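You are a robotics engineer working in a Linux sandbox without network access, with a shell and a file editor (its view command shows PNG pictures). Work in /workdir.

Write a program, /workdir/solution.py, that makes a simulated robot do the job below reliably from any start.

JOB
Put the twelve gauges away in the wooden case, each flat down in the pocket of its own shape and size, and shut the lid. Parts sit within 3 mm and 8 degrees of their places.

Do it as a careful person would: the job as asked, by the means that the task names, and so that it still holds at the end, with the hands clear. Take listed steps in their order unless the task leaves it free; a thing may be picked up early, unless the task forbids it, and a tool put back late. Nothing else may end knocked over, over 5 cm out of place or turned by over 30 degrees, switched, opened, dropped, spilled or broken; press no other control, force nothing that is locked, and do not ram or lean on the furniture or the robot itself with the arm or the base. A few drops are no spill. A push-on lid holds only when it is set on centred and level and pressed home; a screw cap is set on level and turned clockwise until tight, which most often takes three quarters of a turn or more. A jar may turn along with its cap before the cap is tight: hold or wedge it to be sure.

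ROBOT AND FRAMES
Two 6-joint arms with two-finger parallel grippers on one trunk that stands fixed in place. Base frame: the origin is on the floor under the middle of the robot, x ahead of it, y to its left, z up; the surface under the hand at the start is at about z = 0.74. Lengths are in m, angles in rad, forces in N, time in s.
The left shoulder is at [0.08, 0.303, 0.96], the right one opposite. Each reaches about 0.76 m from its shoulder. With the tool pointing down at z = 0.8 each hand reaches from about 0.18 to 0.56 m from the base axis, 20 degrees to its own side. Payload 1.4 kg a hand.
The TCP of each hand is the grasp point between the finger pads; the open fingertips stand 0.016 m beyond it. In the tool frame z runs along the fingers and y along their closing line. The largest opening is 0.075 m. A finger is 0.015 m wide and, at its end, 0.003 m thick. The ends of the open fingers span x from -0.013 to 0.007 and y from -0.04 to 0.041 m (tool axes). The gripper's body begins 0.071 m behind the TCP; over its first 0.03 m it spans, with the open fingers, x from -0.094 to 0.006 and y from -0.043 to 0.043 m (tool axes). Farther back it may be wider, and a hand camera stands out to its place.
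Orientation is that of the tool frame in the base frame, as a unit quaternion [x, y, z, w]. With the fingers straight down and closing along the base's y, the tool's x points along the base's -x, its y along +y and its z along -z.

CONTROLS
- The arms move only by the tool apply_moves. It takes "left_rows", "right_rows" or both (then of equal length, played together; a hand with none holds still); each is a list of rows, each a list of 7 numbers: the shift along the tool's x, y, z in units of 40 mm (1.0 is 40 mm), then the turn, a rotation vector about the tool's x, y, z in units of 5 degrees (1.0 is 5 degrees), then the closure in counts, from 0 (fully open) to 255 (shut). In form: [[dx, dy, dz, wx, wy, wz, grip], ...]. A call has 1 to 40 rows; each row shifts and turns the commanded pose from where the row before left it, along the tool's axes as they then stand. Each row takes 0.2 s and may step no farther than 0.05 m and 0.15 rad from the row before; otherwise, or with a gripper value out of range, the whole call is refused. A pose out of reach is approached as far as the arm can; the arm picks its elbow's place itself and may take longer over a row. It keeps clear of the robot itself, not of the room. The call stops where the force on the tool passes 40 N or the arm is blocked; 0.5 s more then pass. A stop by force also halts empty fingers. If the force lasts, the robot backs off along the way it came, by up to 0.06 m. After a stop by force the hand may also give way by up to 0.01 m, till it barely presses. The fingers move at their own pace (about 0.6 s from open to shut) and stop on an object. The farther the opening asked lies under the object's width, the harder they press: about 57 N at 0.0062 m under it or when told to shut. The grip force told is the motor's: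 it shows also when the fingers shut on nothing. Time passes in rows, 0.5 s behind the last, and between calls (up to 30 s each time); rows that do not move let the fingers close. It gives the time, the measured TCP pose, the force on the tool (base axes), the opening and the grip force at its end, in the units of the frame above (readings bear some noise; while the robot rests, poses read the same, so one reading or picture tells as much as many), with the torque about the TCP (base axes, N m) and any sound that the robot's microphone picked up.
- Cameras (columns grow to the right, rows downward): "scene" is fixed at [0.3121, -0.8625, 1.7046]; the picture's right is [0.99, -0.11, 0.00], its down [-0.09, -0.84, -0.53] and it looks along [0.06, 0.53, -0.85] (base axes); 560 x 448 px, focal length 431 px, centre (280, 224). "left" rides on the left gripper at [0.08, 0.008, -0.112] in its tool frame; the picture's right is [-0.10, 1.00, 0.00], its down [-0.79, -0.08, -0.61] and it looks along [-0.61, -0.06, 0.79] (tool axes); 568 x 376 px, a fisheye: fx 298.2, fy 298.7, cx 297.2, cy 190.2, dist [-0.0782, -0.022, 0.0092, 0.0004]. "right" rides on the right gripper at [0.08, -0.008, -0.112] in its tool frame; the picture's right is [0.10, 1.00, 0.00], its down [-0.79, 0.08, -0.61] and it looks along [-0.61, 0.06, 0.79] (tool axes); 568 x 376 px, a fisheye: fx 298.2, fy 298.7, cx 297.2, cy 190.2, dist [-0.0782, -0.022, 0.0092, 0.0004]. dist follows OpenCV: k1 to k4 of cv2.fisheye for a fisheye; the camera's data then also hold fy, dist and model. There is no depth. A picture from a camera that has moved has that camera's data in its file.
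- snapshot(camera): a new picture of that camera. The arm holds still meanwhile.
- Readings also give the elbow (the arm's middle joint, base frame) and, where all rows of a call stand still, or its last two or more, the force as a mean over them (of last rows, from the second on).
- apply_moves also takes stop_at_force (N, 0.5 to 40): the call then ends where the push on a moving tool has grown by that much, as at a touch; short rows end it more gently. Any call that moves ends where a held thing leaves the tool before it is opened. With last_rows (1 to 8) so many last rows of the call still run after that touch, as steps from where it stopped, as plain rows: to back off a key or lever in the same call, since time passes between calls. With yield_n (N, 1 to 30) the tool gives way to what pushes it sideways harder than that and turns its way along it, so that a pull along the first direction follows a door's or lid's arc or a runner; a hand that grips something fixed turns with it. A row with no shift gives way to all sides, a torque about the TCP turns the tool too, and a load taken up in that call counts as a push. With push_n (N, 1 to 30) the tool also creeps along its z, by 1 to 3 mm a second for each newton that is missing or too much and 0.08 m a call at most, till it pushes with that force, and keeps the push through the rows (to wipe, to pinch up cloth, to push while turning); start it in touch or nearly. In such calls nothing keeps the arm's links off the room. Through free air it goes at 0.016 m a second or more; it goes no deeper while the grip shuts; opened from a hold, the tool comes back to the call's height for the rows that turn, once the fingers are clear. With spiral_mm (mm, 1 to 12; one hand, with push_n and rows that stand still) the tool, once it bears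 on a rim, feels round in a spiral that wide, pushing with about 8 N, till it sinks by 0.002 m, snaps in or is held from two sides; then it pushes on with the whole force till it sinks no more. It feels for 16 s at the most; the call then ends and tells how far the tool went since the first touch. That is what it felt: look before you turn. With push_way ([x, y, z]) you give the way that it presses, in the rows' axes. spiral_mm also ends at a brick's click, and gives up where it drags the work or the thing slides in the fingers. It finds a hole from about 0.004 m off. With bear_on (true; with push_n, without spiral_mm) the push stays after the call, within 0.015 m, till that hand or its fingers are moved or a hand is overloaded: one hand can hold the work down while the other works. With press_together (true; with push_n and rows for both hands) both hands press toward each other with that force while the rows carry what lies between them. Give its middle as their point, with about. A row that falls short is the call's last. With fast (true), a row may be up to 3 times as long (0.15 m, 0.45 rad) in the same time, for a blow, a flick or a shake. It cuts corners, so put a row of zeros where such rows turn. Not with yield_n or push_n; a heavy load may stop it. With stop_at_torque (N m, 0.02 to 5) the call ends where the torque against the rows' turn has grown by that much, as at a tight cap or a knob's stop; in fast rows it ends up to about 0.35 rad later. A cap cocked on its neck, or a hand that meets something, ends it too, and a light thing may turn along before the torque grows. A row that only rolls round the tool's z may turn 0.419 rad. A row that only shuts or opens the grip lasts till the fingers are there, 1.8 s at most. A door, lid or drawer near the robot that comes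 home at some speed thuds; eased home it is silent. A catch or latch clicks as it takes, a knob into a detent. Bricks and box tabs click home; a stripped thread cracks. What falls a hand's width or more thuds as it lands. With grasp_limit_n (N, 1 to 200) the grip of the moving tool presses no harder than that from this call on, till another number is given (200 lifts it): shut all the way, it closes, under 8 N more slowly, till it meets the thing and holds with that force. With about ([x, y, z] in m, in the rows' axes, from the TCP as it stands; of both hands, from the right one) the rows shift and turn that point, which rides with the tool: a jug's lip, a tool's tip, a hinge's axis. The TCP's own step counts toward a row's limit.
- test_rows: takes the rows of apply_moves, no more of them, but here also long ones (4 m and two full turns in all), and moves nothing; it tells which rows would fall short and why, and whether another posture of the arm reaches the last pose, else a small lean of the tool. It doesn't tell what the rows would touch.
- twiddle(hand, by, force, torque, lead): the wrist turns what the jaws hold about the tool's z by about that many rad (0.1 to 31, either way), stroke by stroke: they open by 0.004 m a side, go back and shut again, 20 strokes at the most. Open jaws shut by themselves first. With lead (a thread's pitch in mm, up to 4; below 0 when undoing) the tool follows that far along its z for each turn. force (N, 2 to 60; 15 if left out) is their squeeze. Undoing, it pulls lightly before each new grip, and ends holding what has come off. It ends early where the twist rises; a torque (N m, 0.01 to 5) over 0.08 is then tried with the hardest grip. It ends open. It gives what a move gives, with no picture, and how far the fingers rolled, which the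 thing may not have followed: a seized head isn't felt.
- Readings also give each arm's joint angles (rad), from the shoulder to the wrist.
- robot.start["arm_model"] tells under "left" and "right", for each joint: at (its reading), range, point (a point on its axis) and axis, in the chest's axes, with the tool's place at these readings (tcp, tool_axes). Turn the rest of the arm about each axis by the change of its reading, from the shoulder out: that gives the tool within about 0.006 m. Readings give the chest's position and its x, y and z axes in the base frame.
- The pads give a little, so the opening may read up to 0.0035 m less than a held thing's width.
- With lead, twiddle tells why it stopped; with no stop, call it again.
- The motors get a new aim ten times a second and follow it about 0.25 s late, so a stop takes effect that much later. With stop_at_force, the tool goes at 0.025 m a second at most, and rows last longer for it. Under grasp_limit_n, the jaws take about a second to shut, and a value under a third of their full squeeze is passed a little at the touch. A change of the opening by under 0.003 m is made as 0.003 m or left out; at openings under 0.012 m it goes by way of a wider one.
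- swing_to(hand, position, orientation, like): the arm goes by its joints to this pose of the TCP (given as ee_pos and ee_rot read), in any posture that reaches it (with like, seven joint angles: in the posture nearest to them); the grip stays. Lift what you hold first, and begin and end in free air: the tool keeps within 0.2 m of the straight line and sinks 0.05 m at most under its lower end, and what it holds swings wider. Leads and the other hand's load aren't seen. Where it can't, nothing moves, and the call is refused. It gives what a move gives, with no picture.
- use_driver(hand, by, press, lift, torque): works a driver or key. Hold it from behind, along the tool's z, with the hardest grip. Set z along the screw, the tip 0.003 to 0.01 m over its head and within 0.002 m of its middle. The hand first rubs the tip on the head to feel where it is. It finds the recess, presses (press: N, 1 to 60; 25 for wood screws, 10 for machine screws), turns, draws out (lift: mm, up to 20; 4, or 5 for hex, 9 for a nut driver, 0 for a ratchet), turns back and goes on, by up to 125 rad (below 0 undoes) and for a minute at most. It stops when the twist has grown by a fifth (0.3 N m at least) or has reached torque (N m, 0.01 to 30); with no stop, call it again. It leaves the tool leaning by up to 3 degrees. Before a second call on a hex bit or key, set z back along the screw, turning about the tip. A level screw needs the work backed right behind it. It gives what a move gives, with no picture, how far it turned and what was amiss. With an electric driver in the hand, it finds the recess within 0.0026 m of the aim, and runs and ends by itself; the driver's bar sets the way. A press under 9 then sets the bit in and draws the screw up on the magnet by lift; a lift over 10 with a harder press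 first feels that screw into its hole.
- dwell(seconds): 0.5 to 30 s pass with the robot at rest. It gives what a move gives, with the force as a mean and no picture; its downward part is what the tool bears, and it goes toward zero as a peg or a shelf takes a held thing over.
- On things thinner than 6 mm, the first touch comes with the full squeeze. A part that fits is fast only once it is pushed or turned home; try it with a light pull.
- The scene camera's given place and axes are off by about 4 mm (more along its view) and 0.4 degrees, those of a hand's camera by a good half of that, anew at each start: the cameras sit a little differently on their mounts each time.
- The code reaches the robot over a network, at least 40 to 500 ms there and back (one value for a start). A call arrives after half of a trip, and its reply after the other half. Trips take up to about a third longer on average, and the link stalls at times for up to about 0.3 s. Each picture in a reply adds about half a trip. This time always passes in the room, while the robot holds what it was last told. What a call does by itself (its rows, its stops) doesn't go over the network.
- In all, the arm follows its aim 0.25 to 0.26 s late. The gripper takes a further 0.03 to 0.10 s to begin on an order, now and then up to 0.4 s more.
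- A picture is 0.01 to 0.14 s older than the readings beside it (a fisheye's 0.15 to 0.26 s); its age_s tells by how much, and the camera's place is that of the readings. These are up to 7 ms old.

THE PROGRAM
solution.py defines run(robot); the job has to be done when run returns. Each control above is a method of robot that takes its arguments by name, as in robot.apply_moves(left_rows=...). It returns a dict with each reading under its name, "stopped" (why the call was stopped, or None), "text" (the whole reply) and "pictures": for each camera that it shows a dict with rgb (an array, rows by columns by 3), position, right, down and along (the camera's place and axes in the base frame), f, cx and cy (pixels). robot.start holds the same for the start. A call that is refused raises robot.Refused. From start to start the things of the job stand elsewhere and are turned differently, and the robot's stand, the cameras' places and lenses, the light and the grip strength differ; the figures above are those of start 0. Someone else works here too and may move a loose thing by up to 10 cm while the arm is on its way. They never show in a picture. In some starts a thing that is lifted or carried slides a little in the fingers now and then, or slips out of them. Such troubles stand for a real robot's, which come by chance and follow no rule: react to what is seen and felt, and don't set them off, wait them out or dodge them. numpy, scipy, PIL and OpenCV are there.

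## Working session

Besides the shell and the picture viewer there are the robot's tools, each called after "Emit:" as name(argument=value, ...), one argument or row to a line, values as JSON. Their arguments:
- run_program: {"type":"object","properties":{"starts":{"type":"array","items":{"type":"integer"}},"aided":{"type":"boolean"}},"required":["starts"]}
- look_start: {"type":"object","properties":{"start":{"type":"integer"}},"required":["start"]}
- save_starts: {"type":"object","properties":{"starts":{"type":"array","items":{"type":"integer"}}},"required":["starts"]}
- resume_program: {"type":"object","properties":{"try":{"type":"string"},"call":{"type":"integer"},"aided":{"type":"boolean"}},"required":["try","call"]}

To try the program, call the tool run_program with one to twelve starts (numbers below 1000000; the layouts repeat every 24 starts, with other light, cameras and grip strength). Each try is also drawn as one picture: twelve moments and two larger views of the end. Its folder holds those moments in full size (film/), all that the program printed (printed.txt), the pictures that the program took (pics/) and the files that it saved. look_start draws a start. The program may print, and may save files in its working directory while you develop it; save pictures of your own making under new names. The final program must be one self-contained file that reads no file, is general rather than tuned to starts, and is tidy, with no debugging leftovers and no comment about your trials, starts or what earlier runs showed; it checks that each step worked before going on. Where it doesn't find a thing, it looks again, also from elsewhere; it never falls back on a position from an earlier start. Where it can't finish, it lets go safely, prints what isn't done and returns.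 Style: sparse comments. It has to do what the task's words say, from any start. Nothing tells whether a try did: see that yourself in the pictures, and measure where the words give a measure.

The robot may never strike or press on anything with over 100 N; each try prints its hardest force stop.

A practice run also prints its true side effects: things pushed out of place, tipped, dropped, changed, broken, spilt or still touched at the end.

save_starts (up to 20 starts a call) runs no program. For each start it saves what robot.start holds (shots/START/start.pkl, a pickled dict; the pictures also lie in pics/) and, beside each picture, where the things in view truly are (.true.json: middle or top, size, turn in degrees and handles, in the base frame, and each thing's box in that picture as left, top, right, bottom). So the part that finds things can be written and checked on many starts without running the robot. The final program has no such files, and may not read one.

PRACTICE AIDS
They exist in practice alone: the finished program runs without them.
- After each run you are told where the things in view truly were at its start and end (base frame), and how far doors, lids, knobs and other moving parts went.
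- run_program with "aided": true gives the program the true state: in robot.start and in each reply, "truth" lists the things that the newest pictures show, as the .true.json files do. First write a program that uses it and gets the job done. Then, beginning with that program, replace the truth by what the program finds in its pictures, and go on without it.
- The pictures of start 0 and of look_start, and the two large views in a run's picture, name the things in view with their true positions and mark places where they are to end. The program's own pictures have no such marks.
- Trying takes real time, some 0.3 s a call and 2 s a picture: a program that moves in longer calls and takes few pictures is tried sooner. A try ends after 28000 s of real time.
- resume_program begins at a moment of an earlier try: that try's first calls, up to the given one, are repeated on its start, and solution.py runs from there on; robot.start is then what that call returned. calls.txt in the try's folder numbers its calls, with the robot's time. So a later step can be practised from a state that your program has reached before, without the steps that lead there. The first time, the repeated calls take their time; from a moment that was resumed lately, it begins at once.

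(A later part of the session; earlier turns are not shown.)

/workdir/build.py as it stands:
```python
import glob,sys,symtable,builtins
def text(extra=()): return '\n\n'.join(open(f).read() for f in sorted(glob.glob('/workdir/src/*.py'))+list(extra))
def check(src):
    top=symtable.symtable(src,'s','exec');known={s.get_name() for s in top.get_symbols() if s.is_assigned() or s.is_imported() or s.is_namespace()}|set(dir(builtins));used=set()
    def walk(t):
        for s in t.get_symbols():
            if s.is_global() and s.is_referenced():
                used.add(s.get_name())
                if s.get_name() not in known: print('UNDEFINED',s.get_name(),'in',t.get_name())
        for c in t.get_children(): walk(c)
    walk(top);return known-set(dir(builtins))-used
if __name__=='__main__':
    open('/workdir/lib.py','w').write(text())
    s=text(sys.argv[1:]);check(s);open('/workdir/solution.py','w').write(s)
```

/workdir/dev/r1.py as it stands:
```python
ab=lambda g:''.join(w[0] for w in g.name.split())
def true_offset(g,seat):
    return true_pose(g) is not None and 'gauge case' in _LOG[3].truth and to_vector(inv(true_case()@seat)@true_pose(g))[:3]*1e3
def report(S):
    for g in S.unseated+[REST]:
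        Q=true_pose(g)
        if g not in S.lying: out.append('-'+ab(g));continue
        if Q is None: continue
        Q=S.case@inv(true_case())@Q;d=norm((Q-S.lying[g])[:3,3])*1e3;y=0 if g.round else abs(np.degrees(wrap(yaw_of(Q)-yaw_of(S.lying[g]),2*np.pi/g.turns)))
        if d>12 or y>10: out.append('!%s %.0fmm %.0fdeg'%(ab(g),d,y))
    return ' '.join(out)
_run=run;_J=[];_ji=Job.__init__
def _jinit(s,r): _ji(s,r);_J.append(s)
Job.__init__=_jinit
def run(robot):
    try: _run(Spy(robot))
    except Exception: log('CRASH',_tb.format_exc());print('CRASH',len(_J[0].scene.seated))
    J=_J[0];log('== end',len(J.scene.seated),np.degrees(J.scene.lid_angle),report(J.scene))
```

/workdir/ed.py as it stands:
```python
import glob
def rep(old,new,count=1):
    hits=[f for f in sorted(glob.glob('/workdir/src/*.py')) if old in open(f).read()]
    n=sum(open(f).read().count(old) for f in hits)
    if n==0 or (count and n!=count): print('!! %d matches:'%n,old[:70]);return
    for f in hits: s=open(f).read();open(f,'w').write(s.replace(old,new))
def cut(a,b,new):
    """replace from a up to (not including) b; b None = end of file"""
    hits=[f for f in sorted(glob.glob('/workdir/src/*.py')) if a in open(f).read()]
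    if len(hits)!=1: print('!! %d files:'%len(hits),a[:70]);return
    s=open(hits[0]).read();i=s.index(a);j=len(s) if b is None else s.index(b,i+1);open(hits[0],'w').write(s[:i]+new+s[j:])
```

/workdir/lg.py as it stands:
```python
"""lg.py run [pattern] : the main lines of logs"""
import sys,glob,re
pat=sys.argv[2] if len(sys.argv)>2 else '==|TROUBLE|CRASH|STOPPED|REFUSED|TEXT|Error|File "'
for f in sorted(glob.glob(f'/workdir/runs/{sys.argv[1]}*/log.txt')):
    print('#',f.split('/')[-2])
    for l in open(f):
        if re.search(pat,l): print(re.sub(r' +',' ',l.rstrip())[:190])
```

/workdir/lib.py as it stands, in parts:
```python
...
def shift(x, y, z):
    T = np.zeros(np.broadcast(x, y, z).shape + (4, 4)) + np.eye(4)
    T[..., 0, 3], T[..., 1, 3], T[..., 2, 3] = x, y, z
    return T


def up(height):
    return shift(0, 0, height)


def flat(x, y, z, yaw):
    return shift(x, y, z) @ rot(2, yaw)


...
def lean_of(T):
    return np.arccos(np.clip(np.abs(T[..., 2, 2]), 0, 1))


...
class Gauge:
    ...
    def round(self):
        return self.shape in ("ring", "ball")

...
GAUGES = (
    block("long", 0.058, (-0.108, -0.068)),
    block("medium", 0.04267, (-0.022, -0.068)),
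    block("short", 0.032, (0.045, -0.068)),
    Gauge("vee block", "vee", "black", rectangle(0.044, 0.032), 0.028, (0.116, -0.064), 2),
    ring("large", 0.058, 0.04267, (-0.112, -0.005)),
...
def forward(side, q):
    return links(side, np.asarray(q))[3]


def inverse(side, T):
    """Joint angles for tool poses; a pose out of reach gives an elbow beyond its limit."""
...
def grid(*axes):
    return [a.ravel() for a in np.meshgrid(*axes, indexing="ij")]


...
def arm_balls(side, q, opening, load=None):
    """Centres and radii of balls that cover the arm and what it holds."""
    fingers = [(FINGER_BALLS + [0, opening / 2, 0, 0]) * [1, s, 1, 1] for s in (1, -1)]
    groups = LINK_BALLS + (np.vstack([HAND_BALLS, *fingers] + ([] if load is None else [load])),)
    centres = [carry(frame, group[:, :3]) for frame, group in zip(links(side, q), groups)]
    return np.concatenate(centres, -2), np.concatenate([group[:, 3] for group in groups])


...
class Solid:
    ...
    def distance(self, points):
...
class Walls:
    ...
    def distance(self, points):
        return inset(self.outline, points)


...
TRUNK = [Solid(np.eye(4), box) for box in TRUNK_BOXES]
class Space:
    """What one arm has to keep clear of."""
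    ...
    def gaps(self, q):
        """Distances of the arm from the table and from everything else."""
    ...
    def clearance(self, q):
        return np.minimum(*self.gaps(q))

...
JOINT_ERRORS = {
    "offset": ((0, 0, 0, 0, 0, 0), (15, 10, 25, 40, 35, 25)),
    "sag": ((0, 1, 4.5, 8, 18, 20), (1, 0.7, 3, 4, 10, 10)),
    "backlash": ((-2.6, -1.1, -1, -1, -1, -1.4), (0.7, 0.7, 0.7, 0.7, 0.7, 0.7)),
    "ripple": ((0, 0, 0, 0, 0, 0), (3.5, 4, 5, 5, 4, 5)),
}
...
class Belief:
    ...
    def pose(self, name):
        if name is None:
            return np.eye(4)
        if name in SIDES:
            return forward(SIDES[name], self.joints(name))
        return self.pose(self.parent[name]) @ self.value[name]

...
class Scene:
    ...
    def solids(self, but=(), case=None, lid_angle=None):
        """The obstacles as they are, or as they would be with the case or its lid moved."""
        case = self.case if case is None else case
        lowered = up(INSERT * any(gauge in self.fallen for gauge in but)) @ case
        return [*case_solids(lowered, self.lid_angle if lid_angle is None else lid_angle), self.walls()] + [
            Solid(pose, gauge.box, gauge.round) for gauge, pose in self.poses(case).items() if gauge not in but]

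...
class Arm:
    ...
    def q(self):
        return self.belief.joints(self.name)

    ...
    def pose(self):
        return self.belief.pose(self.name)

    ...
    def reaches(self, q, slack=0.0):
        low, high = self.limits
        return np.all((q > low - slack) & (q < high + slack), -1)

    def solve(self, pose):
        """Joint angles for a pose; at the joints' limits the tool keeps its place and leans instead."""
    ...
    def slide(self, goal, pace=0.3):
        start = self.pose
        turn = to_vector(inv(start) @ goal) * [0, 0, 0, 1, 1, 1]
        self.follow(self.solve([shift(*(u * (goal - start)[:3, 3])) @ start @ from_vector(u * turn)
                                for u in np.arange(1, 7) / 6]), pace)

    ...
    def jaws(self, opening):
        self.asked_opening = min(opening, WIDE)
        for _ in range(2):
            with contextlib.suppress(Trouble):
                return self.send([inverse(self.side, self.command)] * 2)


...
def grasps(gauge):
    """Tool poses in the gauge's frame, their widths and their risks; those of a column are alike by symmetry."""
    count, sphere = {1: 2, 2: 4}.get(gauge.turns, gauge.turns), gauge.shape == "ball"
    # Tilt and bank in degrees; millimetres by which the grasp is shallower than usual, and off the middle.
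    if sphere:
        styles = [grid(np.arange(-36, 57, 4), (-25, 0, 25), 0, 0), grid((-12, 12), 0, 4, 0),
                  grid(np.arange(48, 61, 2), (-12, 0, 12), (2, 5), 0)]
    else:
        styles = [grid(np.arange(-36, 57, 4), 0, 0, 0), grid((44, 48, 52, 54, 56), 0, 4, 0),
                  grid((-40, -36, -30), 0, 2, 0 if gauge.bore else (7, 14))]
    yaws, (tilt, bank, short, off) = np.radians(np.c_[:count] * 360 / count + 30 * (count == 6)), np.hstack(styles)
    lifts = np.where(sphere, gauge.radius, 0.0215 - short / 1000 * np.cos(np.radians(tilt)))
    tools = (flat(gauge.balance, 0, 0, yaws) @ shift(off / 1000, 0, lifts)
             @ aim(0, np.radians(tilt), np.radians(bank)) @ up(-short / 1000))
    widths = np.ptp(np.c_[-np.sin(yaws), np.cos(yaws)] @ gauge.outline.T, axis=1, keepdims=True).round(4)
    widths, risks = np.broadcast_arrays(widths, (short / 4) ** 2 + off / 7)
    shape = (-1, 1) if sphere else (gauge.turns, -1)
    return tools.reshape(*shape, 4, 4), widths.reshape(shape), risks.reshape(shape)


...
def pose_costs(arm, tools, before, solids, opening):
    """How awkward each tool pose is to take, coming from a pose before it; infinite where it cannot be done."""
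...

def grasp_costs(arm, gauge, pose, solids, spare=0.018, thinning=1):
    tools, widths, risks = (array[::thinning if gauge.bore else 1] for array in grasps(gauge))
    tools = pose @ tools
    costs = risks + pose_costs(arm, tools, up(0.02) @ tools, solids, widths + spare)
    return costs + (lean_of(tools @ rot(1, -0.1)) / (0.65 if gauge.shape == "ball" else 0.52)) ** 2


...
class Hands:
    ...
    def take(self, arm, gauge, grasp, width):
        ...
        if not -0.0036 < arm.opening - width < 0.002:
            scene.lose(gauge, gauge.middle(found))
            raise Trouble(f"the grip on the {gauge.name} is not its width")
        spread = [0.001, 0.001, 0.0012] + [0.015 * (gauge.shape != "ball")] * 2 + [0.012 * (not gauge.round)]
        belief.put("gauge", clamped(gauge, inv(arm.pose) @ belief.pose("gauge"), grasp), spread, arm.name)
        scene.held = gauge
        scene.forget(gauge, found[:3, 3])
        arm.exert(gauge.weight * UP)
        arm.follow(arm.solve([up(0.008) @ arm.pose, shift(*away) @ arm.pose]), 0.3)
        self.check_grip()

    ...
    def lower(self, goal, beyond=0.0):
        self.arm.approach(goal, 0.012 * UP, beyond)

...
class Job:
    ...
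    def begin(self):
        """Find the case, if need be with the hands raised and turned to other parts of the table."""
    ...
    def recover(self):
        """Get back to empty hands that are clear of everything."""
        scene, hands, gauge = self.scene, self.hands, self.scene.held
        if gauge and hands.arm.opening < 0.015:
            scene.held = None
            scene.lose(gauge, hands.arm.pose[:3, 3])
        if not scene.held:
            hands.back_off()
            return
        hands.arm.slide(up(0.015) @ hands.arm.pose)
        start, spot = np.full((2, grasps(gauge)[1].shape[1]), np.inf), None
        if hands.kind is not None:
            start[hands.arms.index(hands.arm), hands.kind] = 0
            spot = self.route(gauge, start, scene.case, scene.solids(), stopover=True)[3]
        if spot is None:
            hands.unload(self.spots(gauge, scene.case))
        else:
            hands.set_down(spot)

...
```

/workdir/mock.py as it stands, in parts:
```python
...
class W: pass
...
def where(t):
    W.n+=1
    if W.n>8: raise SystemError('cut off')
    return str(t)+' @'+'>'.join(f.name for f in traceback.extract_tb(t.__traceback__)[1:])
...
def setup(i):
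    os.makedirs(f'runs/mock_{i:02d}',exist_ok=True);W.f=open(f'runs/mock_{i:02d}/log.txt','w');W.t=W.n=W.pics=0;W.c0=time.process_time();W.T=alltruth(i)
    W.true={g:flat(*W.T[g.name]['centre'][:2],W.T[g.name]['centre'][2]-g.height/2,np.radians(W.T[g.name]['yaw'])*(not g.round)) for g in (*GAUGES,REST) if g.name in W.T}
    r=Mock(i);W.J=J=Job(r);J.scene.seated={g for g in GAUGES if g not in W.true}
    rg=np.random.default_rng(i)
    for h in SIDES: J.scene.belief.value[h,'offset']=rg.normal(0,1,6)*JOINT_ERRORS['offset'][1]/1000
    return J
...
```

```bash
cd /workdir && cat > t69.py <<'EOF'
import sys
from mock import *
J=setup(14);S=J.scene;T=dict(W.true);J.begin();rg=np.random.default_rng(14);g=GAUGES[2];a=S.arms['left'];I=lambda v:np.round(np.array(v)*1e3).astype(int).tolist()
for n in range(40):
    if n: S.belief.value['left','offset']=rg.normal(0,1.1,6)*JOINT_ERRORS['offset'][1]/1000
    P=shift(*rg.normal(0,0.006*(n>0),2),0)@T[g];sol=S.solids(GAUGES)
    c=grasp_costs(a,g,P,sol)
    if c.min()==np.inf:
        G,w,r=grasps(g);Q=(P@G).reshape(-1,4,4);w=w.ravel();q=inverse(1,Q);ok=a.reaches(q)&(w<.03)
        print(n,I(P[:2,3]),I(a.usual_error),'tcp as read', I((forward(1,q[ok][0]-a.usual_error)-Q[ok][0])[:3,3]))
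        sp=Space(a,sol,0.042);tb,rest=sp.gaps(q[ok]);e=sp.clearance(inverse(1,up(.02)@Q[ok]))
        for j in np.argsort(-np.minimum(rest,e+.004))[:3]:
            cen,rad=arm_balls(1,q[ok][j][None]-a.usual_error,0.042);d=TRUNK[0].distance(cen)[0]-rad
            print('    lean %.0f'%np.degrees(lean_of(Q[ok][j])),'risk',r.ravel()[ok][j],I([tb[j],rest[j],e[j]]),'ball',d[3:].argmin()+3,I(q[ok][j]))
EOF
python3 t69.py; python3 lg.py 01 'out of reach|REFUSED' | grep -v '^#' | cut -c1-200 | head -20
```

```text
0 [173, 191] [10, 1, -15, -114, -12, 31] tcp as read [-1, 27, 11]
    lean 30 risk 2.25 [16, -18, -24] ball 22 [-230, 575, 2325, 682, 292, -548]
    lean 36 risk 2.25 [14, -16, -26] ball 20 [-201, 675, 2243, 768, 331, -492]
    lean 40 risk 2.25 [6, -17, -26] ball 20 [-185, 742, 2187, 828, 354, -455]
8 [172, 192] [-17, 16, -8, -51, 34, 8] tcp as read [7, 10, 10]
    lean 30 risk 2.25 [16, -2, -11] ball 22 [-229, 572, 2332, 678, 292, -547]
    lean 40 risk 2.25 [6, -2, -11] ball 20 [-184, 740, 2193, 824, 353, -454]
    lean 36 risk 2.25 [14, -2, -12] ball 20 [-200, 672, 2249, 765, 330, -491]
12 [173, 191] [-4, -10, 7, -59, 20, -15] tcp as read [4, 8, 6]
    lean 30 risk 2.25 [16, -1, -9] ball 22 [-231, 575, 2326, 681, 293, -549]
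    lean 40 risk 2.25 [6, 0, -11] ball 20 [-185, 742, 2188, 827, 354, -456]
    lean 36 risk 2.25 [14, 0, -11] ball 20 [-202, 675, 2244, 768, 331, -493]
14 [167, 196] [24, 4, 18, -63, 32, -28] tcp as read [-6, 4, 7]
    lean 30 risk 2.25 [16, -3, -11] ball 22 [-216, 562, 2356, 668, 286, -534]
    lean 36 risk 2.25 [14, -2, -12] ball 20 [-187, 663, 2274, 754, 323, -479]
    lean 40 risk 2.25 [6, -2, -13] ball 20 [-170, 731, 2218, 813, 345, -443]
17 [170, 192] [4, 25, 13, -53, -5, 17] tcp as read [-1, 0, 6]
    lean 40 risk 2.25 [6, 2, -6] ball 20 [-184, 736, 2202, 819, 353, -455]
    lean 36 risk 2.25 [14, 1, -6] ball 20 [-201, 669, 2258, 759, 330, -492]
    lean 30 risk 2.25 [16, -1, -7] ball 20 [-230, 569, 2340, 673, 292, -548]
26 [175, 198] [0, -3, -32, -4, 12, -16] tcp as read [-14, 5, 1]
    lean 40 risk 2.25 [6, 0, -7] ball 22 [-157, 746, 2180, 840, 337, -431]
    lean 36 risk 2.25 [14, -2, -8] ball 22 [-173, 679, 2236, 779, 316, -466]
    lean 30 risk 2.25 [16, -4, -9] ball 22 [-200, 579, 2320, 692, 279, -520]
 434.9 TROUBLE out of reach
 482.9 TROUBLE out of reach
 548.0 TROUBLE out of reach
 453.9 TEXT left hand out of reach, approached as far as the arm can: row 5 (row 5: joint 4 at its end (1 is at the shoulder); short by 0.005 m and 0.017 rad)
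 455.1 TROUBLE out of reach
 576.6 TROUBLE out of reach
 580.2 TROUBLE out of reach
 159.0 TEXT left hand out of reach, approached as far as the arm can: row 6 (row 6: the arm would meet the robot's body; short by 0.004 m and 0.017 rad)
 159.9 TROUBLE out of reach
 168.3 TEXT left hand out of reach, approached as far as the arm can: row 3 (row 3: the arm would meet the robot's body; short by 0.008 m and 0.035 rad)
 169.2 TROUBLE out of reach
 177.8 TEXT left hand out of reach, approached as far as the arm can: row 3 (row 3: the arm would meet the robot's body; short by 0.008 m and 0.035 rad)
 178.7 TROUBLE out of reach
 187.0 TEXT left hand out of reach, approached as far as the arm can: row 3 (row 3: the arm would meet the robot's body; short by 0.007 m and 0.035 rad)
 187.9 TROUBLE out of reach
 196.2 TEXT left hand out of reach, approached as far as the arm can: row 3 (row 3: the arm would meet the robot's body; short by 0.008 m and 0.035 rad)
 197.1 TROUBLE out of reach
 236.0 TEXT left hand out of reach, approached as far as the arm can: row 6 (row 6: the arm would meet the robot's body; short by 0.006 m and 0.017 rad)
 236.9 TROUBLE out of reach
 245.4 TEXT left hand out of reach, approached as far as the arm can: row 3 (row 3: the arm would meet the robot's body; short by 0.006 m and 0.035 rad)
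```

```bash
cd /workdir && cat > e17.py <<'EOF'
from ed import *
cut("    # Tilt and bank in degrees;","    tools = (flat(gauge.balance",'''    # Tilt and bank in degrees; millimetres by which the grasp is shallower than usual, off the middle, and lower.
    if sphere:
        styles = [grid(np.arange(-36, 57, 4), (-25, 0, 25), 0, 0, 0), grid((-12, 12), 0, 4, 0, 0),
                  grid(np.arange(48, 61, 2), (-12, 0, 12), (2, 5), 0, 0)]
    else:
        styles = [grid(np.arange(-36, 57, 4), 0, 0, 0, 0), grid((44, 48, 52, 54, 56), 0, 4, 0, 0),
                  grid((-40, -36, -30), 0, 2, 0 if gauge.bore else (7, 14), (0, 9))]
    yaws = np.radians(np.c_[:count] * 360 / count + 30 * (count == 6))
    tilt, bank, short, off, low = np.hstack(styles)
    lifts = np.where(sphere, gauge.radius, 0.0215 - (short * np.cos(np.radians(tilt)) + low) / 1000)
''')
rep("(short / 4) ** 2 + off / 7","(short / 4) ** 2 + off / 7 + low / 18")
rep('''def grasp_costs(arm, gauge, pose,''','''def under_beam(pose):
    return TRUNK[0].distance(pose[:3, 3]) < 0.055


def grasp_costs(arm, gauge, pose,''')
rep('''    costs = risks + pose_costs(arm, tools, up(0.02) @ tools, solids, widths + spare)
''','''    before = tools @ up(-0.02) if under_beam(pose) else up(0.02) @ tools
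    costs = risks + pose_costs(arm, tools, before, solids, widths + spare)
''')
rep("arm.solve([up(0.008) @ arm.pose, shift(*away) @ arm.pose]), 0.3)","arm.solve([up(0.002 if under_beam(found) else 0.008) @ arm.pose, shift(*away) @ arm.pose]), 0.3)")
rep('''        hands.arm.slide(up(0.015) @ hands.arm.pose)
''','''        with contextlib.suppress(Trouble):
            hands.arm.slide(up(0.015) @ hands.arm.pose)
''')
EOF
python3 e17.py; python3 build.py | grep -v "UNDEFINED \(log\|true_offset\|report\|where\)"; python3 t69.py;  timeout 560 python3 mock.py > mock.out 2>&1; cat mock.out
```

```text
0 [173, 191] [10, 1, -15, -114, -12, 31] tcp as read [-1, 27, 11]
    lean 40 risk 2.75 [-3, -11, -19] ball 22 [-185, 775, 2181, 801, 354, -455]
    lean 36 risk 2.75 [5, -14, -21] ball 22 [-201, 709, 2239, 738, 331, -492]
    lean 30 risk 2.25 [16, -18, -24] ball 22 [-230, 575, 2325, 682, 292, -548]
 0 seated 12 lid 0 off 0 t 821 pics 92 cpu 32 moves 14 lid 6 slide 0 troubles 0 
 1 seated 12 lid 0 off 0 t 759 pics 82 cpu 41 moves 14 lid 3 slide 0 troubles 0 
 2 seated 12 lid 0 off 8 t 1077 pics 122 cpu 71 moves 19 lid 6 slide 2 troubles 0 
 3 seated 12 lid 0 off 0 t 942 pics 101 cpu 57 moves 14 lid 5 slide 0 troubles 0 
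 4 seated 12 lid 0 off 4 t 1003 pics 108 cpu 72 moves 16 lid 6 slide 2 troubles 0 
 5 seated 12 lid 0 off 26 t 892 pics 96 cpu 69 moves 16 lid 2 slide 3 troubles 0 
 6 seated 12 lid 0 off 0 t 895 pics 95 cpu 41 moves 14 lid 6 slide 0 troubles 0 
 7 seated 12 lid 0 off 0 t 584 pics 68 cpu 24 moves 13 lid 1 slide 0 troubles 0 
 8 seated 12 lid 0 off 0 t 841 pics 90 cpu 38 moves 16 lid 3 slide 0 troubles 0 
 9 seated 12 lid 0 off 0 t 683 pics 79 cpu 25 moves 15 lid 1 slide 0 troubles 0 
10 seated 12 lid 0 off 0 t 616 pics 68 cpu 29 moves 12 lid 2 slide 0 troubles 0 
11 seated 12 lid 0 off 0 t 846 pics 95 cpu 42 moves 13 lid 6 slide 0 troubles 0 
12 seated 12 lid 0 off 39 t 682 pics 76 cpu 26 moves 13 lid 1 slide 1 troubles 0 
13 seated 12 lid 0 off 0 t 849 pics 96 cpu 38 moves 14 lid 5 slide 0 troubles 0 
14 seated 11 lid 0 off 0 t 1020 pics 108 cpu 49 moves 17 lid 4 slide 0 troubles 0 
15 seated 12 lid 0 off 11 t 732 pics 80 cpu 24 moves 14 lid 1 slide 2 troubles 0 
16 seated 12 lid 0 off 0 t 873 pics 95 cpu 35 moves 17 lid 3 slide 0 troubles 0 
17 seated 12 lid 0 off 0 t 702 pics 76 cpu 30 moves 14 lid 2 slide 0 troubles 0 
18 seated 12 lid 0 off 0 t 633 pics 72 cpu 29 moves 13 lid 1 slide 0 troubles 0 
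19 seated 12 lid 0 off 0 t 842 pics 88 cpu 36 moves 15 lid 4 slide 0 troubles 0 
20 seated 12 lid 0 off 0 t 831 pics 91 cpu 43 moves 14 lid 5 slide 0 troubles 0 
21 seated 12 lid 0 off 14 t 985 pics 107 cpu 88 moves 17 lid 4 slide 2 troubles 0 
```

```bash
cd /workdir && rm -rf runs/014*/st runs/015*/st; python3 build.py dev/hook.py dev/r1.py
```

```text
(no output)
```

Emit:
run_program(
  starts=[110,111,119,91,134,135,143,141,122,124,125,123],
  aided=true,
)

```text
start 110: the program ran to its end; ended at 1380 s after 575 calls; force stops 0; side effects: none; picture: runs/022_start110/film.png
truly, at the start (base frame, m): gauge case middle [0.485, -0.11, 0.756], turned -171.0 degrees; long gauge block middle [0.302, 0.36, 0.752], turned 29.0 degrees; medium gauge block middle [0.295, -0.298, 0.752], turned -143.0 degrees; short gauge block middle [0.173, 0.191, 0.752], turned -158.0 degrees; vee block middle [0.205, -0.249, 0.754], turned 162.0 degrees; large ring gauge middle [0.249, -0.463, 0.752], turned 81.0 degrees; medium ring gauge middle [0.341, 0.276, 0.752], turned 177.0 degrees; small ring gauge middle [0.3, -0.378, 0.752], turned -28.0 degrees; hexagon gauge middle [0.246, 0.277, 0.752], turned 44.0 degrees; angle gauge middle [0.372, -0.29, 0.752], turned 34.0 degrees; large master sphere middle [0.44, 0.402, 0.761], turned 91.0 degrees; medium master sphere middle [0.23, 0.116, 0.757], turned -77.0 degrees; small master sphere middle [0.49, 0.096, 0.754], turned 82.0 degrees; gauge case lid middle [0.512, -0.279, 0.863], turned to 112.0 degrees (shut 0.0, open 112.0); sphere rest middle [0.43, 0.266, 0.746], turned -90.0 degrees
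truly, at the end (base frame, m): gauge case middle [0.485, -0.11, 0.756], turned -171.0 degrees; long gauge block middle [0.58, -0.026, 0.772], turned 9.0 degrees; medium gauge block middle [0.496, -0.039, 0.772], turned 9.0 degrees; short gauge block middle [0.43, -0.05, 0.772], turned 9.0 degrees; vee block middle [0.36, -0.065, 0.774], turned -171.0 degrees; large ring gauge middle [0.595, -0.087, 0.772], turned 90.0 degrees; medium ring gauge middle [0.51, -0.1, 0.772], turned 37.0 degrees; small ring gauge middle [0.439, -0.112, 0.772], turned -34.0 degrees; hexagon gauge middle [0.371, -0.129, 0.772], turned -111.0 degrees; angle gauge middle [0.38, -0.193, 0.772], turned -171.0 degrees; large master sphere middle [0.605, -0.16, 0.78], turned 85.0 degrees; medium master sphere middle [0.533, -0.172, 0.778], turned -23.0 degrees; small master sphere middle [0.46, -0.184, 0.776], turned 114.0 degrees; sphere rest middle [0.43, 0.266, 0.746], turned -90.0 degrees; gauge case lid middle [0.485, -0.109, 0.798], turned to -0.0 degrees (shut 0.0, open 112.0)
truly, parts that move: gauge case lid turns from 0 (shut) to 112 (open) degrees: 112 at the start, -0 to 112 on the way, -0 at the end
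All twelve gauges are in their pockets and the lid is shut.

start 111: the program ran to its end; ended at 1197 s after 535 calls; force stops 0; side effects: none; picture: runs/022_start111/film.png
truly, at the start (base frame, m): gauge case middle [0.54, -0.149, 0.756], turned -76.0 degrees; long gauge block middle [0.341, 0.07, 0.752], turned 133.0 degrees; medium gauge block middle [0.558, -0.44, 0.752], turned 180.0 degrees; short gauge block middle [0.499, 0.255, 0.752], turned -19.0 degrees; vee block middle [0.334, -0.105, 0.754], turned 23.0 degrees; large ring gauge middle [0.337, -0.511, 0.752], turned 161.0 degrees; medium ring gauge middle [0.336, -0.022, 0.752], turned 21.0 degrees; small ring gauge middle [0.53, -0.56, 0.752], turned -108.0 degrees; hexagon gauge middle [0.354, 0.181, 0.752], turned -66.0 degrees; angle gauge middle [0.349, -0.257, 0.752], turned -150.0 degrees; large master sphere middle [0.64, 0.297, 0.761], turned 75.0 degrees; medium master sphere middle [0.737, 0.174, 0.757], turned 121.0 degrees; small master sphere middle [0.479, 0.081, 0.754], turned -96.0 degrees; gauge case lid middle [0.706, -0.109, 0.863], turned to 112.0 degrees (shut 0.0, open 112.0); display unit middle [0.467, 0.712, 0.762], turned -94.0 degrees; test ball middle [0.541, 0.712, 0.764], turned -90.0 degrees
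truly, at the end (base frame, m): gauge case middle [0.514, -0.159, 0.756], turned -90.0 degrees; long gauge block middle [0.447, -0.051, 0.772], turned 90.0 degrees; medium gauge block middle [0.447, -0.137, 0.772], turned 91.0 degrees; short gauge block middle [0.447, -0.204, 0.772], turned -91.0 degrees; vee block middle [0.45, -0.275, 0.774], turned -90.0 degrees; large ring gauge middle [0.51, -0.047, 0.772], turned 130.0 degrees; medium ring gauge middle [0.51, -0.133, 0.772], turned -85.0 degrees; small ring gauge middle [0.509, -0.205, 0.772], turned 118.0 degrees; hexagon gauge middle [0.514, -0.275, 0.772], turned -150.0 degrees; angle gauge middle [0.581, -0.275, 0.772], turned -90.0 degrees; large master sphere middle [0.581, -0.046, 0.78], turned 44.0 degrees; medium master sphere middle [0.583, -0.122, 0.778], turned 70.0 degrees; small master sphere middle [0.584, -0.195, 0.776], turned -18.0 degrees; gauge case lid middle [0.514, -0.159, 0.798], turned to -0.0 degrees (shut 0.0, open 112.0)
truly, parts that move: gauge case lid turns from 0 (shut) to 112 (open) degrees: 112 at the start, -0 to 112 on the way, -0 at the end
All twelve gauges are in their pockets and the lid is shut.

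start 119: the program ran to its end; ended at 1186 s after 527 calls; force stops 0; side effects: none; picture: runs/022_start119/film.png
truly, at the start (base frame, m): gauge case middle [0.455, -0.088, 0.756], turned -89.0 degrees; long gauge block middle [0.627, 0.39, 0.752], turned 13.0 degrees; medium gauge block middle [0.737, -0.168, 0.752], turned 10.0 degrees; short gauge block middle [0.334, 0.168, 0.752], turned 44.0 degrees; vee block middle [0.46, -0.392, 0.754], turned 77.0 degrees; large ring gauge middle [0.626, -0.409, 0.752], turned 137.0 degrees; medium ring gauge middle [0.434, 0.277, 0.752], turned 117.0 degrees; small ring gauge middle [0.407, -0.545, 0.752], turned 49.0 degrees; hexagon gauge middle [0.391, 0.406, 0.752], turned -152.0 degrees; angle gauge middle [0.356, -0.4, 0.752], turned 69.0 degrees; large master sphere middle [0.531, 0.195, 0.773], turned 154.0 degrees; medium master sphere middle [0.719, 0.113, 0.757], turned 117.0 degrees; small master sphere middle [0.553, 0.37, 0.754], turned 140.0 degrees; sphere rest middle [0.541, 0.209, 0.746], turned -106.0 degrees; gauge case lid middle [0.626, -0.084, 0.863], turned to 112.0 degrees (shut 0.0, open 112.0)
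truly, at the end (base frame, m): gauge case middle [0.436, -0.087, 0.756], turned -88.0 degrees; long gauge block middle [0.365, 0.018, 0.772], turned -88.0 degrees; medium gauge block middle [0.737, -0.168, 0.752], turned 10.0 degrees; short gauge block middle [0.369, -0.134, 0.772], turned -88.0 degrees; vee block middle [0.375, -0.205, 0.774], turned 92.0 degrees; large ring gauge middle [0.428, 0.025, 0.772], turned -166.0 degrees; medium ring gauge middle [0.431, -0.062, 0.772], turned -45.0 degrees; small ring gauge middle [0.432, -0.133, 0.772], turned 110.0 degrees; hexagon gauge middle [0.439, -0.203, 0.772], turned 151.0 degrees; angle gauge middle [0.505, -0.201, 0.772], turned -88.0 degrees; large master sphere middle [0.502, 0.027, 0.78], turned 38.0 degrees; medium master sphere middle [0.503, -0.05, 0.778], turned -33.0 degrees; small master sphere middle [0.506, -0.122, 0.776], turned -165.0 degrees; sphere rest middle [0.541, 0.209, 0.746], turned -106.0 degrees; gauge case lid middle [0.435, -0.087, 0.798], turned to -0.0 degrees (shut 0.0, open 112.0)
truly, parts that move: gauge case lid turns from 0 (shut) to 112 (open) degrees: 112 at the start, -0 to 112 on the way, -0 at the end
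Not done: the medium gauge block is not in its pocket

start 91: the program ran to its end; ended at 1372 s after 643 calls; force stops 0; side effects: none; picture: runs/022_start91/film.png
truly, at the start (base frame, m): gauge case middle [0.638, -0.336, 0.756], turned 96.0 degrees; long gauge block middle [0.335, 0.094, 0.752], turned -91.0 degrees; medium gauge block middle [0.532, -0.611, 0.752], turned 103.0 degrees; short gauge block middle [0.397, 0.056, 0.752], turned -38.0 degrees; vee block middle [0.363, -0.26, 0.754], turned 36.0 degrees; large ring gauge middle [0.455, -0.461, 0.752], turned -83.0 degrees; medium ring gauge middle [0.46, -0.051, 0.752], turned -77.0 degrees; small ring gauge middle [0.369, -0.694, 0.752], turned -89.0 degrees; hexagon gauge middle [0.352, -0.13, 0.752], turned -128.0 degrees; angle gauge middle [0.393, -0.587, 0.752], turned -142.0 degrees; large master sphere middle [0.533, 0.143, 0.761], turned 13.0 degrees; medium master sphere middle [0.713, 0.049, 0.757], turned 134.0 degrees; small master sphere middle [0.436, 0.145, 0.754], turned -115.0 degrees; gauge case lid middle [0.468, -0.353, 0.863], turned to 112.0 degrees (shut 0.0, open 112.0); display unit middle [0.467, 0.562, 0.762], turned -94.0 degrees; test ball middle [0.541, 0.562, 0.764], turned -90.0 degrees
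truly, at the end (base frame, m): gauge case middle [0.638, -0.336, 0.756], turned 96.0 degrees; long gauge block middle [0.716, -0.436, 0.772], turned -85.0 degrees; medium gauge block middle [0.708, -0.35, 0.772], turned 95.0 degrees; short gauge block middle [0.701, -0.284, 0.772], turned -85.0 degrees; vee block middle [0.69, -0.214, 0.774], turned 95.0 degrees; large ring gauge middle [0.655, -0.446, 0.772], turned 13.0 degrees; medium ring gauge middle [0.646, -0.361, 0.772], turned -129.0 degrees; small ring gauge middle [0.638, -0.289, 0.772], turned -54.0 degrees; hexagon gauge middle [0.626, -0.221, 0.772], turned -24.0 degrees; angle gauge middle [0.561, -0.227, 0.772], turned 96.0 degrees; large master sphere middle [0.58, -0.453, 0.78], turned 52.0 degrees; medium master sphere middle [0.572, -0.379, 0.778], turned 141.0 degrees; small master sphere middle [0.567, -0.307, 0.776], turned -55.0 degrees; gauge case lid middle [0.638, -0.336, 0.798], turned to -0.0 degrees (shut 0.0, open 112.0)
truly, parts that move: gauge case lid turns from 0 (shut) to 112 (open) degrees: 112 at the start, -0 to 112 on the way, -0 at the end
All twelve gauges are in their pockets and the lid is shut.

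start 134: the program ran to its end; ended at 1246 s after 569 calls; force stops 0; side effects: none; picture: runs/022_start134/film.png
truly, at the start (base frame, m): gauge case middle [0.485, -0.11, 0.756], turned -171.0 degrees; long gauge block middle [0.302, 0.36, 0.752], turned 29.0 degrees; medium gauge block middle [0.295, -0.298, 0.752], turned -143.0 degrees; short gauge block middle [0.173, 0.191, 0.752], turned -158.0 degrees; vee block middle [0.205, -0.249, 0.754], turned 162.0 degrees; large ring gauge middle [0.249, -0.463, 0.752], turned 81.0 degrees; medium ring gauge middle [0.341, 0.276, 0.752], turned 177.0 degrees; small ring gauge middle [0.3, -0.378, 0.752], turned -28.0 degrees; hexagon gauge middle [0.246, 0.277, 0.752], turned 44.0 degrees; angle gauge middle [0.372, -0.29, 0.752], turned 34.0 degrees; large master sphere middle [0.44, 0.402, 0.761], turned 91.0 degrees; medium master sphere middle [0.23, 0.116, 0.757], turned -77.0 degrees; small master sphere middle [0.49, 0.096, 0.754], turned 82.0 degrees; gauge case lid middle [0.512, -0.279, 0.863], turned to 112.0 degrees (shut 0.0, open 112.0); sphere rest middle [0.43, 0.266, 0.746], turned -90.0 degrees
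truly, at the end (base frame, m): gauge case middle [0.485, -0.11, 0.756], turned -171.0 degrees; long gauge block middle [0.58, -0.025, 0.772], turned 9.0 degrees; medium gauge block middle [0.496, -0.039, 0.772], turned 9.0 degrees; short gauge block middle [0.429, -0.05, 0.772], turned 9.0 degrees; vee block middle [0.361, -0.065, 0.774], turned 9.0 degrees; large ring gauge middle [0.594, -0.088, 0.772], turned 90.0 degrees; medium ring gauge middle [0.51, -0.1, 0.772], turned 36.0 degrees; small ring gauge middle [0.439, -0.112, 0.772], turned 14.0 degrees; hexagon gauge middle [0.371, -0.128, 0.772], turned -110.0 degrees; angle gauge middle [0.379, -0.193, 0.772], turned -171.0 degrees; large master sphere middle [0.605, -0.16, 0.78], turned 98.0 degrees; medium master sphere middle [0.531, -0.171, 0.778], turned -22.0 degrees; small master sphere middle [0.46, -0.183, 0.776], turned 111.0 degrees; sphere rest middle [0.43, 0.266, 0.746], turned -90.0 degrees; gauge case lid middle [0.485, -0.109, 0.798], turned to -0.0 degrees (shut 0.0, open 112.0)
truly, parts that move: gauge case lid turns from 0 (shut) to 112 (open) degrees: 112 at the start, -0 to 112 on the way, -0 at the end
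All twelve gauges are in their pockets and the lid is shut.

start 135: the program ran to its end; ended at 994 s after 488 calls; force stops 0; side effects: none; picture: runs/022_start135/film.png
truly, at the start (base frame, m): gauge case middle [0.54, -0.149, 0.756], turned -76.0 degrees; long gauge block middle [0.341, 0.07, 0.752], turned 133.0 degrees; medium gauge block middle [0.558, -0.44, 0.752], turned 180.0 degrees; short gauge block middle [0.499, 0.255, 0.752], turned -19.0 degrees; vee block middle [0.334, -0.105, 0.754], turned 23.0 degrees; large ring gauge middle [0.337, -0.511, 0.752], turned 161.0 degrees; medium ring gauge middle [0.336, -0.022, 0.752], turned 21.0 degrees; small ring gauge middle [0.53, -0.56, 0.752], turned -108.0 degrees; hexagon gauge middle [0.354, 0.181, 0.752], turned -66.0 degrees; angle gauge middle [0.349, -0.257, 0.752], turned -150.0 degrees; large master sphere middle [0.64, 0.297, 0.761], turned 75.0 degrees; medium master sphere middle [0.737, 0.174, 0.757], turned 121.0 degrees; small master sphere middle [0.479, 0.081, 0.754], turned -96.0 degrees; sphere rest middle [0.58, 0.166, 0.746], turned -90.0 degrees
truly, at the end (base frame, m): gauge case middle [0.538, -0.153, 0.756], turned -77.0 degrees; long gauge block middle [0.448, -0.063, 0.772], turned 103.0 degrees; medium gauge block middle [0.467, -0.147, 0.772], turned -77.0 degrees; short gauge block middle [0.481, -0.212, 0.772], turned -77.0 degrees; vee block middle [0.502, -0.28, 0.774], turned -77.0 degrees; large ring gauge middle [0.509, -0.046, 0.772], turned -36.0 degrees; medium ring gauge middle [0.528, -0.128, 0.772], turned 93.0 degrees; small ring gauge middle [0.544, -0.198, 0.772], turned -46.0 degrees; hexagon gauge middle [0.563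, -0.266, 0.772], turned -17.0 degrees; angle gauge middle [0.628, -0.252, 0.772], turned -77.0 degrees; large master sphere middle [0.58, -0.029, 0.78], turned 43.0 degrees; medium master sphere middle [0.737, 0.174, 0.757], turned 121.0 degrees; small master sphere middle [0.613, -0.173, 0.776], turned 5.0 degrees; gauge case lid middle [0.538, -0.153, 0.798], turned to -0.0 degrees (shut 0.0, open 112.0)
truly, parts that move: gauge case lid turns from 0 (shut) to 112 (open) degrees: 112 at the start, -0 to 112 on the way, -0 at the end
Not done: the medium master sphere is not in its pocket

start 143: the program ran to its end; ended at 167 s after 80 calls; force stops 0; side effects: none; picture: runs/022_start143/film.png
truly, at the start (base frame, m): gauge case middle [0.455, -0.088, 0.756], turned -89.0 degrees; long gauge block middle [0.627, 0.39, 0.752], turned 13.0 degrees; medium gauge block middle [0.737, -0.168, 0.752], turned 10.0 degrees; short gauge block middle [0.334, 0.168, 0.752], turned 44.0 degrees; vee block middle [0.46, -0.393, 0.754], turned 77.0 degrees; large ring gauge middle [0.625, -0.41, 0.752], turned 137.0 degrees; medium ring gauge middle [0.434, 0.277, 0.752], turned 117.0 degrees; small ring gauge middle [0.407, -0.545, 0.752], turned 49.0 degrees; hexagon gauge middle [0.391, 0.406, 0.752], turned -152.0 degrees; angle gauge middle [0.356, -0.4, 0.752], turned 69.0 degrees; large master sphere middle [0.532, 0.195, 0.773], turned 154.0 degrees; medium master sphere middle [0.719, 0.113, 0.757], turned 117.0 degrees; small master sphere middle [0.553, 0.369, 0.754], turned 140.0 degrees; sphere rest middle [0.541, 0.209, 0.746], turned -106.0 degrees
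truly, at the end (base frame, m): gauge case middle [0.428, -0.086, 0.756], turned -89.0 degrees; long gauge block middle [0.627, 0.39, 0.752], turned 13.0 degrees; medium gauge block middle [0.737, -0.168, 0.752], turned 10.0 degrees; short gauge block middle [0.334, 0.168, 0.752], turned 44.0 degrees; vee block middle [0.46, -0.393, 0.754], turned 77.0 degrees; large ring gauge middle [0.625, -0.41, 0.752], turned 137.0 degrees; medium ring gauge middle [0.434, 0.277, 0.752], turned 117.0 degrees; small ring gauge middle [0.407, -0.545, 0.752], turned 49.0 degrees; hexagon gauge middle [0.391, 0.406, 0.752], turned -152.0 degrees; angle gauge middle [0.356, -0.4, 0.752], turned 69.0 degrees; large master sphere middle [0.532, 0.195, 0.773], turned 154.0 degrees; medium master sphere middle [0.719, 0.113, 0.757], turned 117.0 degrees; small master sphere middle [0.553, 0.369, 0.754], turned 140.0 degrees; sphere rest middle [0.541, 0.209, 0.746], turned -106.0 degrees; gauge case lid middle [0.599, -0.083, 0.863], turned to 112.0 degrees (shut 0.0, open 112.0)
truly, parts that move: gauge case lid turns from 0 (shut) to 112 (open) degrees: 112 at the start, 112 to 112 on the way, 112 at the end
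CRASH 0

start 141: the program ran to its end; ended at 1450 s after 627 calls; force stops 0; side effects: none; picture: runs/022_start141/film.png
truly, at the start (base frame, m): gauge case middle [0.634, -0.007, 0.756], turned 175.0 degrees; long gauge block middle [0.393, 0.223, 0.752], turned 4.0 degrees; medium gauge block middle [0.53, -0.173, 0.752], turned 145.0 degrees; short gauge block middle [0.393, 0.291, 0.752], turned 15.0 degrees; vee block middle [0.456, -0.346, 0.754], turned -52.0 degrees; large ring gauge middle [0.605, -0.339, 0.752], turned -177.0 degrees; medium ring gauge middle [0.547, 0.431, 0.752], turned -99.0 degrees; small ring gauge middle [0.329, -0.271, 0.752], turned -161.0 degrees; hexagon gauge middle [0.337, 0.362, 0.752], turned -177.0 degrees; angle gauge middle [0.332, -0.154, 0.752], turned -23.0 degrees; large master sphere middle [0.48, 0.315, 0.761], turned 97.0 degrees; medium master sphere middle [0.473, 0.392, 0.757], turned -25.0 degrees; small master sphere middle [0.334, 0.155, 0.754], turned -37.0 degrees; gauge case lid middle [0.618, -0.177, 0.863], turned to 112.0 degrees (shut 0.0, open 112.0)
truly, at the end (base frame, m): gauge case middle [0.626, -0.003, 0.756], turned 176.0 degrees; long gauge block middle [0.738, 0.058, 0.772], turned -4.0 degrees; medium gauge block middle [0.652, 0.064, 0.772], turned 176.0 degrees; short gauge block middle [0.585, 0.067, 0.772], turned -4.0 degrees; vee block middle [0.515, 0.068, 0.774], turned 176.0 degrees; large ring gauge middle [0.738, -0.005, 0.772], turned -152.0 degrees; medium ring gauge middle [0.652, 0.0, 0.772], turned -162.0 degrees; small ring gauge middle [0.581, 0.005, 0.772], turned -76.0 degrees; hexagon gauge middle [0.511, 0.004, 0.772], turned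 -124.0 degrees; angle gauge middle [0.507, -0.061, 0.772], turned 177.0 degrees; large master sphere middle [0.733, -0.078, 0.78], turned 44.0 degrees; medium master sphere middle [0.657, -0.074, 0.778], turned -115.0 degrees; small master sphere middle [0.586, -0.067, 0.776], turned 153.0 degrees; sphere rest middle [0.58, 0.266, 0.746], turned -90.0 degrees
truly, parts that move: gauge case lid turns from 0 (shut) to 112 (open) degrees: 112 at the start, -0 to 112 on the way, -0 at the end
All twelve gauges are in their pockets and the lid is shut.

start 122: the program ran to its end; ended at 1709 s after 788 calls; force stops 0; side effects: none; picture: runs/022_start122/film.png
truly, at the start (base frame, m): gauge case middle [0.575, -0.075, 0.756], turned -171.0 degrees; long gauge block middle [0.326, -0.007, 0.752], turned 119.0 degrees; medium gauge block middle [0.394, -0.381, 0.752], turned 61.0 degrees; short gauge block middle [0.365, 0.097, 0.752], turned 157.0 degrees; vee block middle [0.365, -0.259, 0.754], turned -147.0 degrees; large ring gauge middle [0.483, -0.266, 0.752], turned -101.0 degrees; medium ring gauge middle [0.314, 0.315, 0.752], turned 52.0 degrees; small ring gauge middle [0.451, -0.557, 0.752], turned 95.0 degrees; hexagon gauge middle [0.278, 0.212, 0.752], turned 106.0 degrees; angle gauge middle [0.324, -0.09, 0.752], turned 75.0 degrees; large master sphere middle [0.558, 0.322, 0.761], turned 140.0 degrees; medium master sphere middle [0.42, 0.376, 0.757], turned 36.0 degrees; small master sphere middle [0.665, 0.114, 0.754], turned 130.0 degrees; sphere rest middle [0.48, 0.216, 0.746], turned -90.0 degrees; gauge case lid middle [0.6, -0.244, 0.863], turned to 112.0 degrees (shut 0.0, open 112.0)
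truly, at the end (base frame, m): gauge case middle [0.578, -0.085, 0.756], turned -174.0 degrees; long gauge block middle [0.678, -0.006, 0.772], turned -174.0 degrees; medium gauge block middle [0.593, -0.014, 0.772], turned 6.0 degrees; short gauge block middle [0.527, -0.021, 0.772], turned -174.0 degrees; vee block middle [0.457, -0.032, 0.774], turned 6.0 degrees; large ring gauge middle [0.688, -0.068, 0.772], turned -68.0 degrees; medium ring gauge middle [0.604, -0.077, 0.772], turned -32.0 degrees; small ring gauge middle [0.532, -0.084, 0.772], turned -180.0 degrees; hexagon gauge middle [0.462, -0.096, 0.772], turned 126.0 degrees; angle gauge middle [0.468, -0.162, 0.772], turned -174.0 degrees; large master sphere middle [0.697, -0.14, 0.78], turned 50.0 degrees; medium master sphere middle [0.62, -0.15, 0.778], turned -70.0 degrees; small master sphere middle [0.548, -0.156, 0.776], turned 93.0 degrees; sphere rest middle [0.48, 0.216, 0.746], turned -90.0 degrees
truly, parts that move: gauge case lid turns from 0 (shut) to 112 (open) degrees: 112 at the start, -0 to 112 on the way, -0 at the end
All twelve gauges are in their pockets and the lid is shut.

start 124: the program ran to its end; ended at 1583 s after 746 calls; force stops 0; side effects: none; picture: runs/022_start124/film.png
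truly, at the start (base frame, m): gauge case middle [0.547, -0.07, 0.756], turned 177.0 degrees; long gauge block middle [0.364, 0.267, 0.752], turned -45.0 degrees; medium gauge block middle [0.319, -0.096, 0.752], turned 10.0 degrees; short gauge block middle [0.469, 0.221, 0.752], turned -94.0 degrees; vee block middle [0.371, -0.353, 0.754], turned 35.0 degrees; large ring gauge middle [0.67, -0.278, 0.752], turned -140.0 degrees; medium ring gauge middle [0.316, 0.178, 0.752], turned -27.0 degrees; small ring gauge middle [0.461, -0.291, 0.752], turned -172.0 degrees; hexagon gauge middle [0.574, 0.19, 0.752], turned 164.0 degrees; angle gauge middle [0.549, -0.347, 0.752], turned -133.0 degrees; large master sphere middle [0.657, 0.148, 0.761], turned 65.0 degrees; medium master sphere middle [0.418, 0.45, 0.757], turned 179.0 degrees; small master sphere middle [0.423, 0.16, 0.754], turned -37.0 degrees; gauge case lid middle [0.538, -0.241, 0.863], turned to 112.0 degrees (shut 0.0, open 112.0); sphere rest middle [0.58, 0.316, 0.746], turned -90.0 degrees
truly, at the end (base frame, m): gauge case middle [0.525, -0.071, 0.756], turned 164.0 degrees; long gauge block middle [0.648, -0.035, 0.772], turned -16.0 degrees; medium gauge block middle [0.565, -0.011, 0.772], turned 165.0 degrees; short gauge block middle [0.501, 0.006, 0.772], turned -16.0 degrees; vee block middle [0.431, 0.022, 0.774], turned -16.0 degrees; large ring gauge middle [0.635, -0.096, 0.772], turned -118.0 degrees; medium ring gauge middle [0.553, -0.073, 0.772], turned 152.0 degrees; small ring gauge middle [0.483, -0.054, 0.772], turned 65.0 degrees; hexagon gauge middle [0.414, -0.039, 0.772], turned 104.0 degrees; angle gauge middle [0.395, -0.103, 0.772], turned 165.0 degrees; large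 master sphere middle [0.614, -0.168, 0.78], turned 123.0 degrees; medium master sphere middle [0.541, -0.145, 0.778], turned 93.0 degrees; small master sphere middle [0.474, -0.126, 0.776], turned 9.0 degrees; sphere rest middle [0.58, 0.316, 0.746], turned -90.0 degrees
truly, parts that move: gauge case lid turns from 0 (shut) to 112 (open) degrees: 112 at the start, -0 to 112 on the way, -0 at the end
All twelve gauges are in their pockets and the lid is shut.

start 125: the program ran to its end; ended at 1107 s after 492 calls; force stops 0; side effects: none; picture: runs/022_start125/film.png
truly, at the start (base frame, m): gauge case middle [0.569, 0.0, 0.756], turned -8.0 degrees; long gauge block middle [0.27, 0.262, 0.752], turned 102.0 degrees; medium gauge block middle [0.317, -0.305, 0.752], turned 84.0 degrees; short gauge block middle [0.375, 0.336, 0.752], turned 43.0 degrees; vee block middle [0.309, 0.048, 0.754], turned 21.0 degrees; large ring gauge middle [0.516, -0.223, 0.752], turned -56.0 degrees; medium ring gauge middle [0.308, 0.437, 0.752], turned -41.0 degrees; small ring gauge middle [0.539, -0.303, 0.752], turned 117.0 degrees; hexagon gauge middle [0.399, 0.194, 0.752], turned -93.0 degrees; angle gauge middle [0.292, -0.071, 0.752], turned 49.0 degrees; large master sphere middle [0.657, 0.24, 0.773], turned 123.0 degrees; medium master sphere middle [0.539, 0.423, 0.757], turned 91.0 degrees; small master sphere middle [0.551, 0.335, 0.754], turned 40.0 degrees; gauge case lid middle [0.594, 0.169, 0.863], turned to 112.0 degrees (shut 0.0, open 112.0); sphere rest middle [0.637, 0.236, 0.746], turned -82.0 degrees
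truly, at the end (base frame, m): gauge case middle [0.569, 0.0, 0.756], turned -8.0 degrees; long gauge block middle [0.453, -0.052, 0.772], turned 172.0 degrees; medium gauge block middle [0.537, -0.064, 0.772], turned -9.0 degrees; short gauge block middle [0.604, -0.074, 0.772], turned 171.0 degrees; vee block middle [0.674, -0.081, 0.774], turned -9.0 degrees; large ring gauge middle [0.458, 0.011, 0.772], turned -49.0 degrees; medium ring gauge middle [0.542, -0.001, 0.772], turned -125.0 degrees; small ring gauge middle [0.614, -0.012, 0.772], turned 138.0 degrees; hexagon gauge middle [0.683, -0.018, 0.772], turned 52.0 degrees; angle gauge middle [0.694, 0.047, 0.772], turned -8.0 degrees; large master sphere middle [0.467, 0.083, 0.78], turned 110.0 degrees; medium master sphere middle [0.544, 0.072, 0.778], turned -51.0 degrees; small master sphere middle [0.614, 0.062, 0.776], turned -87.0 degrees
truly, parts that move: gauge case lid turns from 0 (shut) to 112 (open) degrees: 112 at the start, -0 to 112 on the way, -0 at the end
All twelve gauges are in their pockets and the lid is shut.

start 123: the program ran to its end; ended at 1105 s after 507 calls; force stops 0; side effects: none; picture: runs/022_start123/film.png
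truly, at the start (base frame, m): gauge case middle [0.352, -0.049, 0.756], turned -89.0 degrees; long gauge block middle [0.59, 0.149, 0.752], turned 25.0 degrees; medium gauge block middle [0.37, -0.3, 0.752], turned 118.0 degrees; short gauge block middle [0.403, 0.298, 0.752], turned -103.0 degrees; vee block middle [0.232, -0.315, 0.754], turned -23.0 degrees; large ring gauge middle [0.307, -0.45, 0.752], turned 23.0 degrees; medium ring gauge middle [0.244, 0.419, 0.752], turned -122.0 degrees; small ring gauge middle [0.405, -0.392, 0.752], turned 177.0 degrees; hexagon gauge middle [0.255, 0.233, 0.752], turned -79.0 degrees; angle gauge middle [0.533, -0.154, 0.752], turned -163.0 degrees; large master sphere middle [0.401, 0.207, 0.761], turned 21.0 degrees; medium master sphere middle [0.521, 0.08, 0.757], turned 104.0 degrees; small master sphere middle [0.522, 0.15, 0.754], turned 57.0 degrees; sphere rest middle [0.48, 0.266, 0.746], turned -90.0 degrees; gauge case lid middle [0.523, -0.046, 0.863], turned to 112.0 degrees (shut 0.0, open 112.0)
truly, at the end (base frame, m): gauge case middle [0.352, -0.048, 0.756], turned -89.0 degrees; long gauge block middle [0.282, 0.059, 0.772], turned -89.0 degrees; medium gauge block middle [0.284, -0.028, 0.772], turned -89.0 degrees; short gauge block middle [0.284, -0.094, 0.772], turned -89.0 degrees; vee block middle [0.29, -0.166, 0.774], turned 91.0 degrees; large ring gauge middle [0.346, 0.063, 0.772], turned 38.0 degrees; medium ring gauge middle [0.347, -0.023, 0.772], turned 88.0 degrees; small ring gauge middle [0.348, -0.094, 0.772], turned -123.0 degrees; hexagon gauge middle [0.354, -0.165, 0.772], turned 32.0 degrees; angle gauge middle [0.419, -0.164, 0.772], turned -89.0 degrees; large master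 sphere middle [0.42, 0.064, 0.78], turned -69.0 degrees; medium master sphere middle [0.42, -0.011, 0.778], turned 10.0 degrees; small master sphere middle [0.422, -0.085, 0.776], turned -168.0 degrees; sphere rest middle [0.48, 0.266, 0.746], turned -90.0 degrees; gauge case lid middle [0.352, -0.048, 0.798], turned to -0.0 degrees (shut 0.0, open 112.0)
truly, parts that move: gauge case lid turns from 0 (shut) to 112 (open) degrees: 112 at the start, -0 to 112 on the way, -0 at the end
All twelve gauges are in their pockets and the lid is shut.
```

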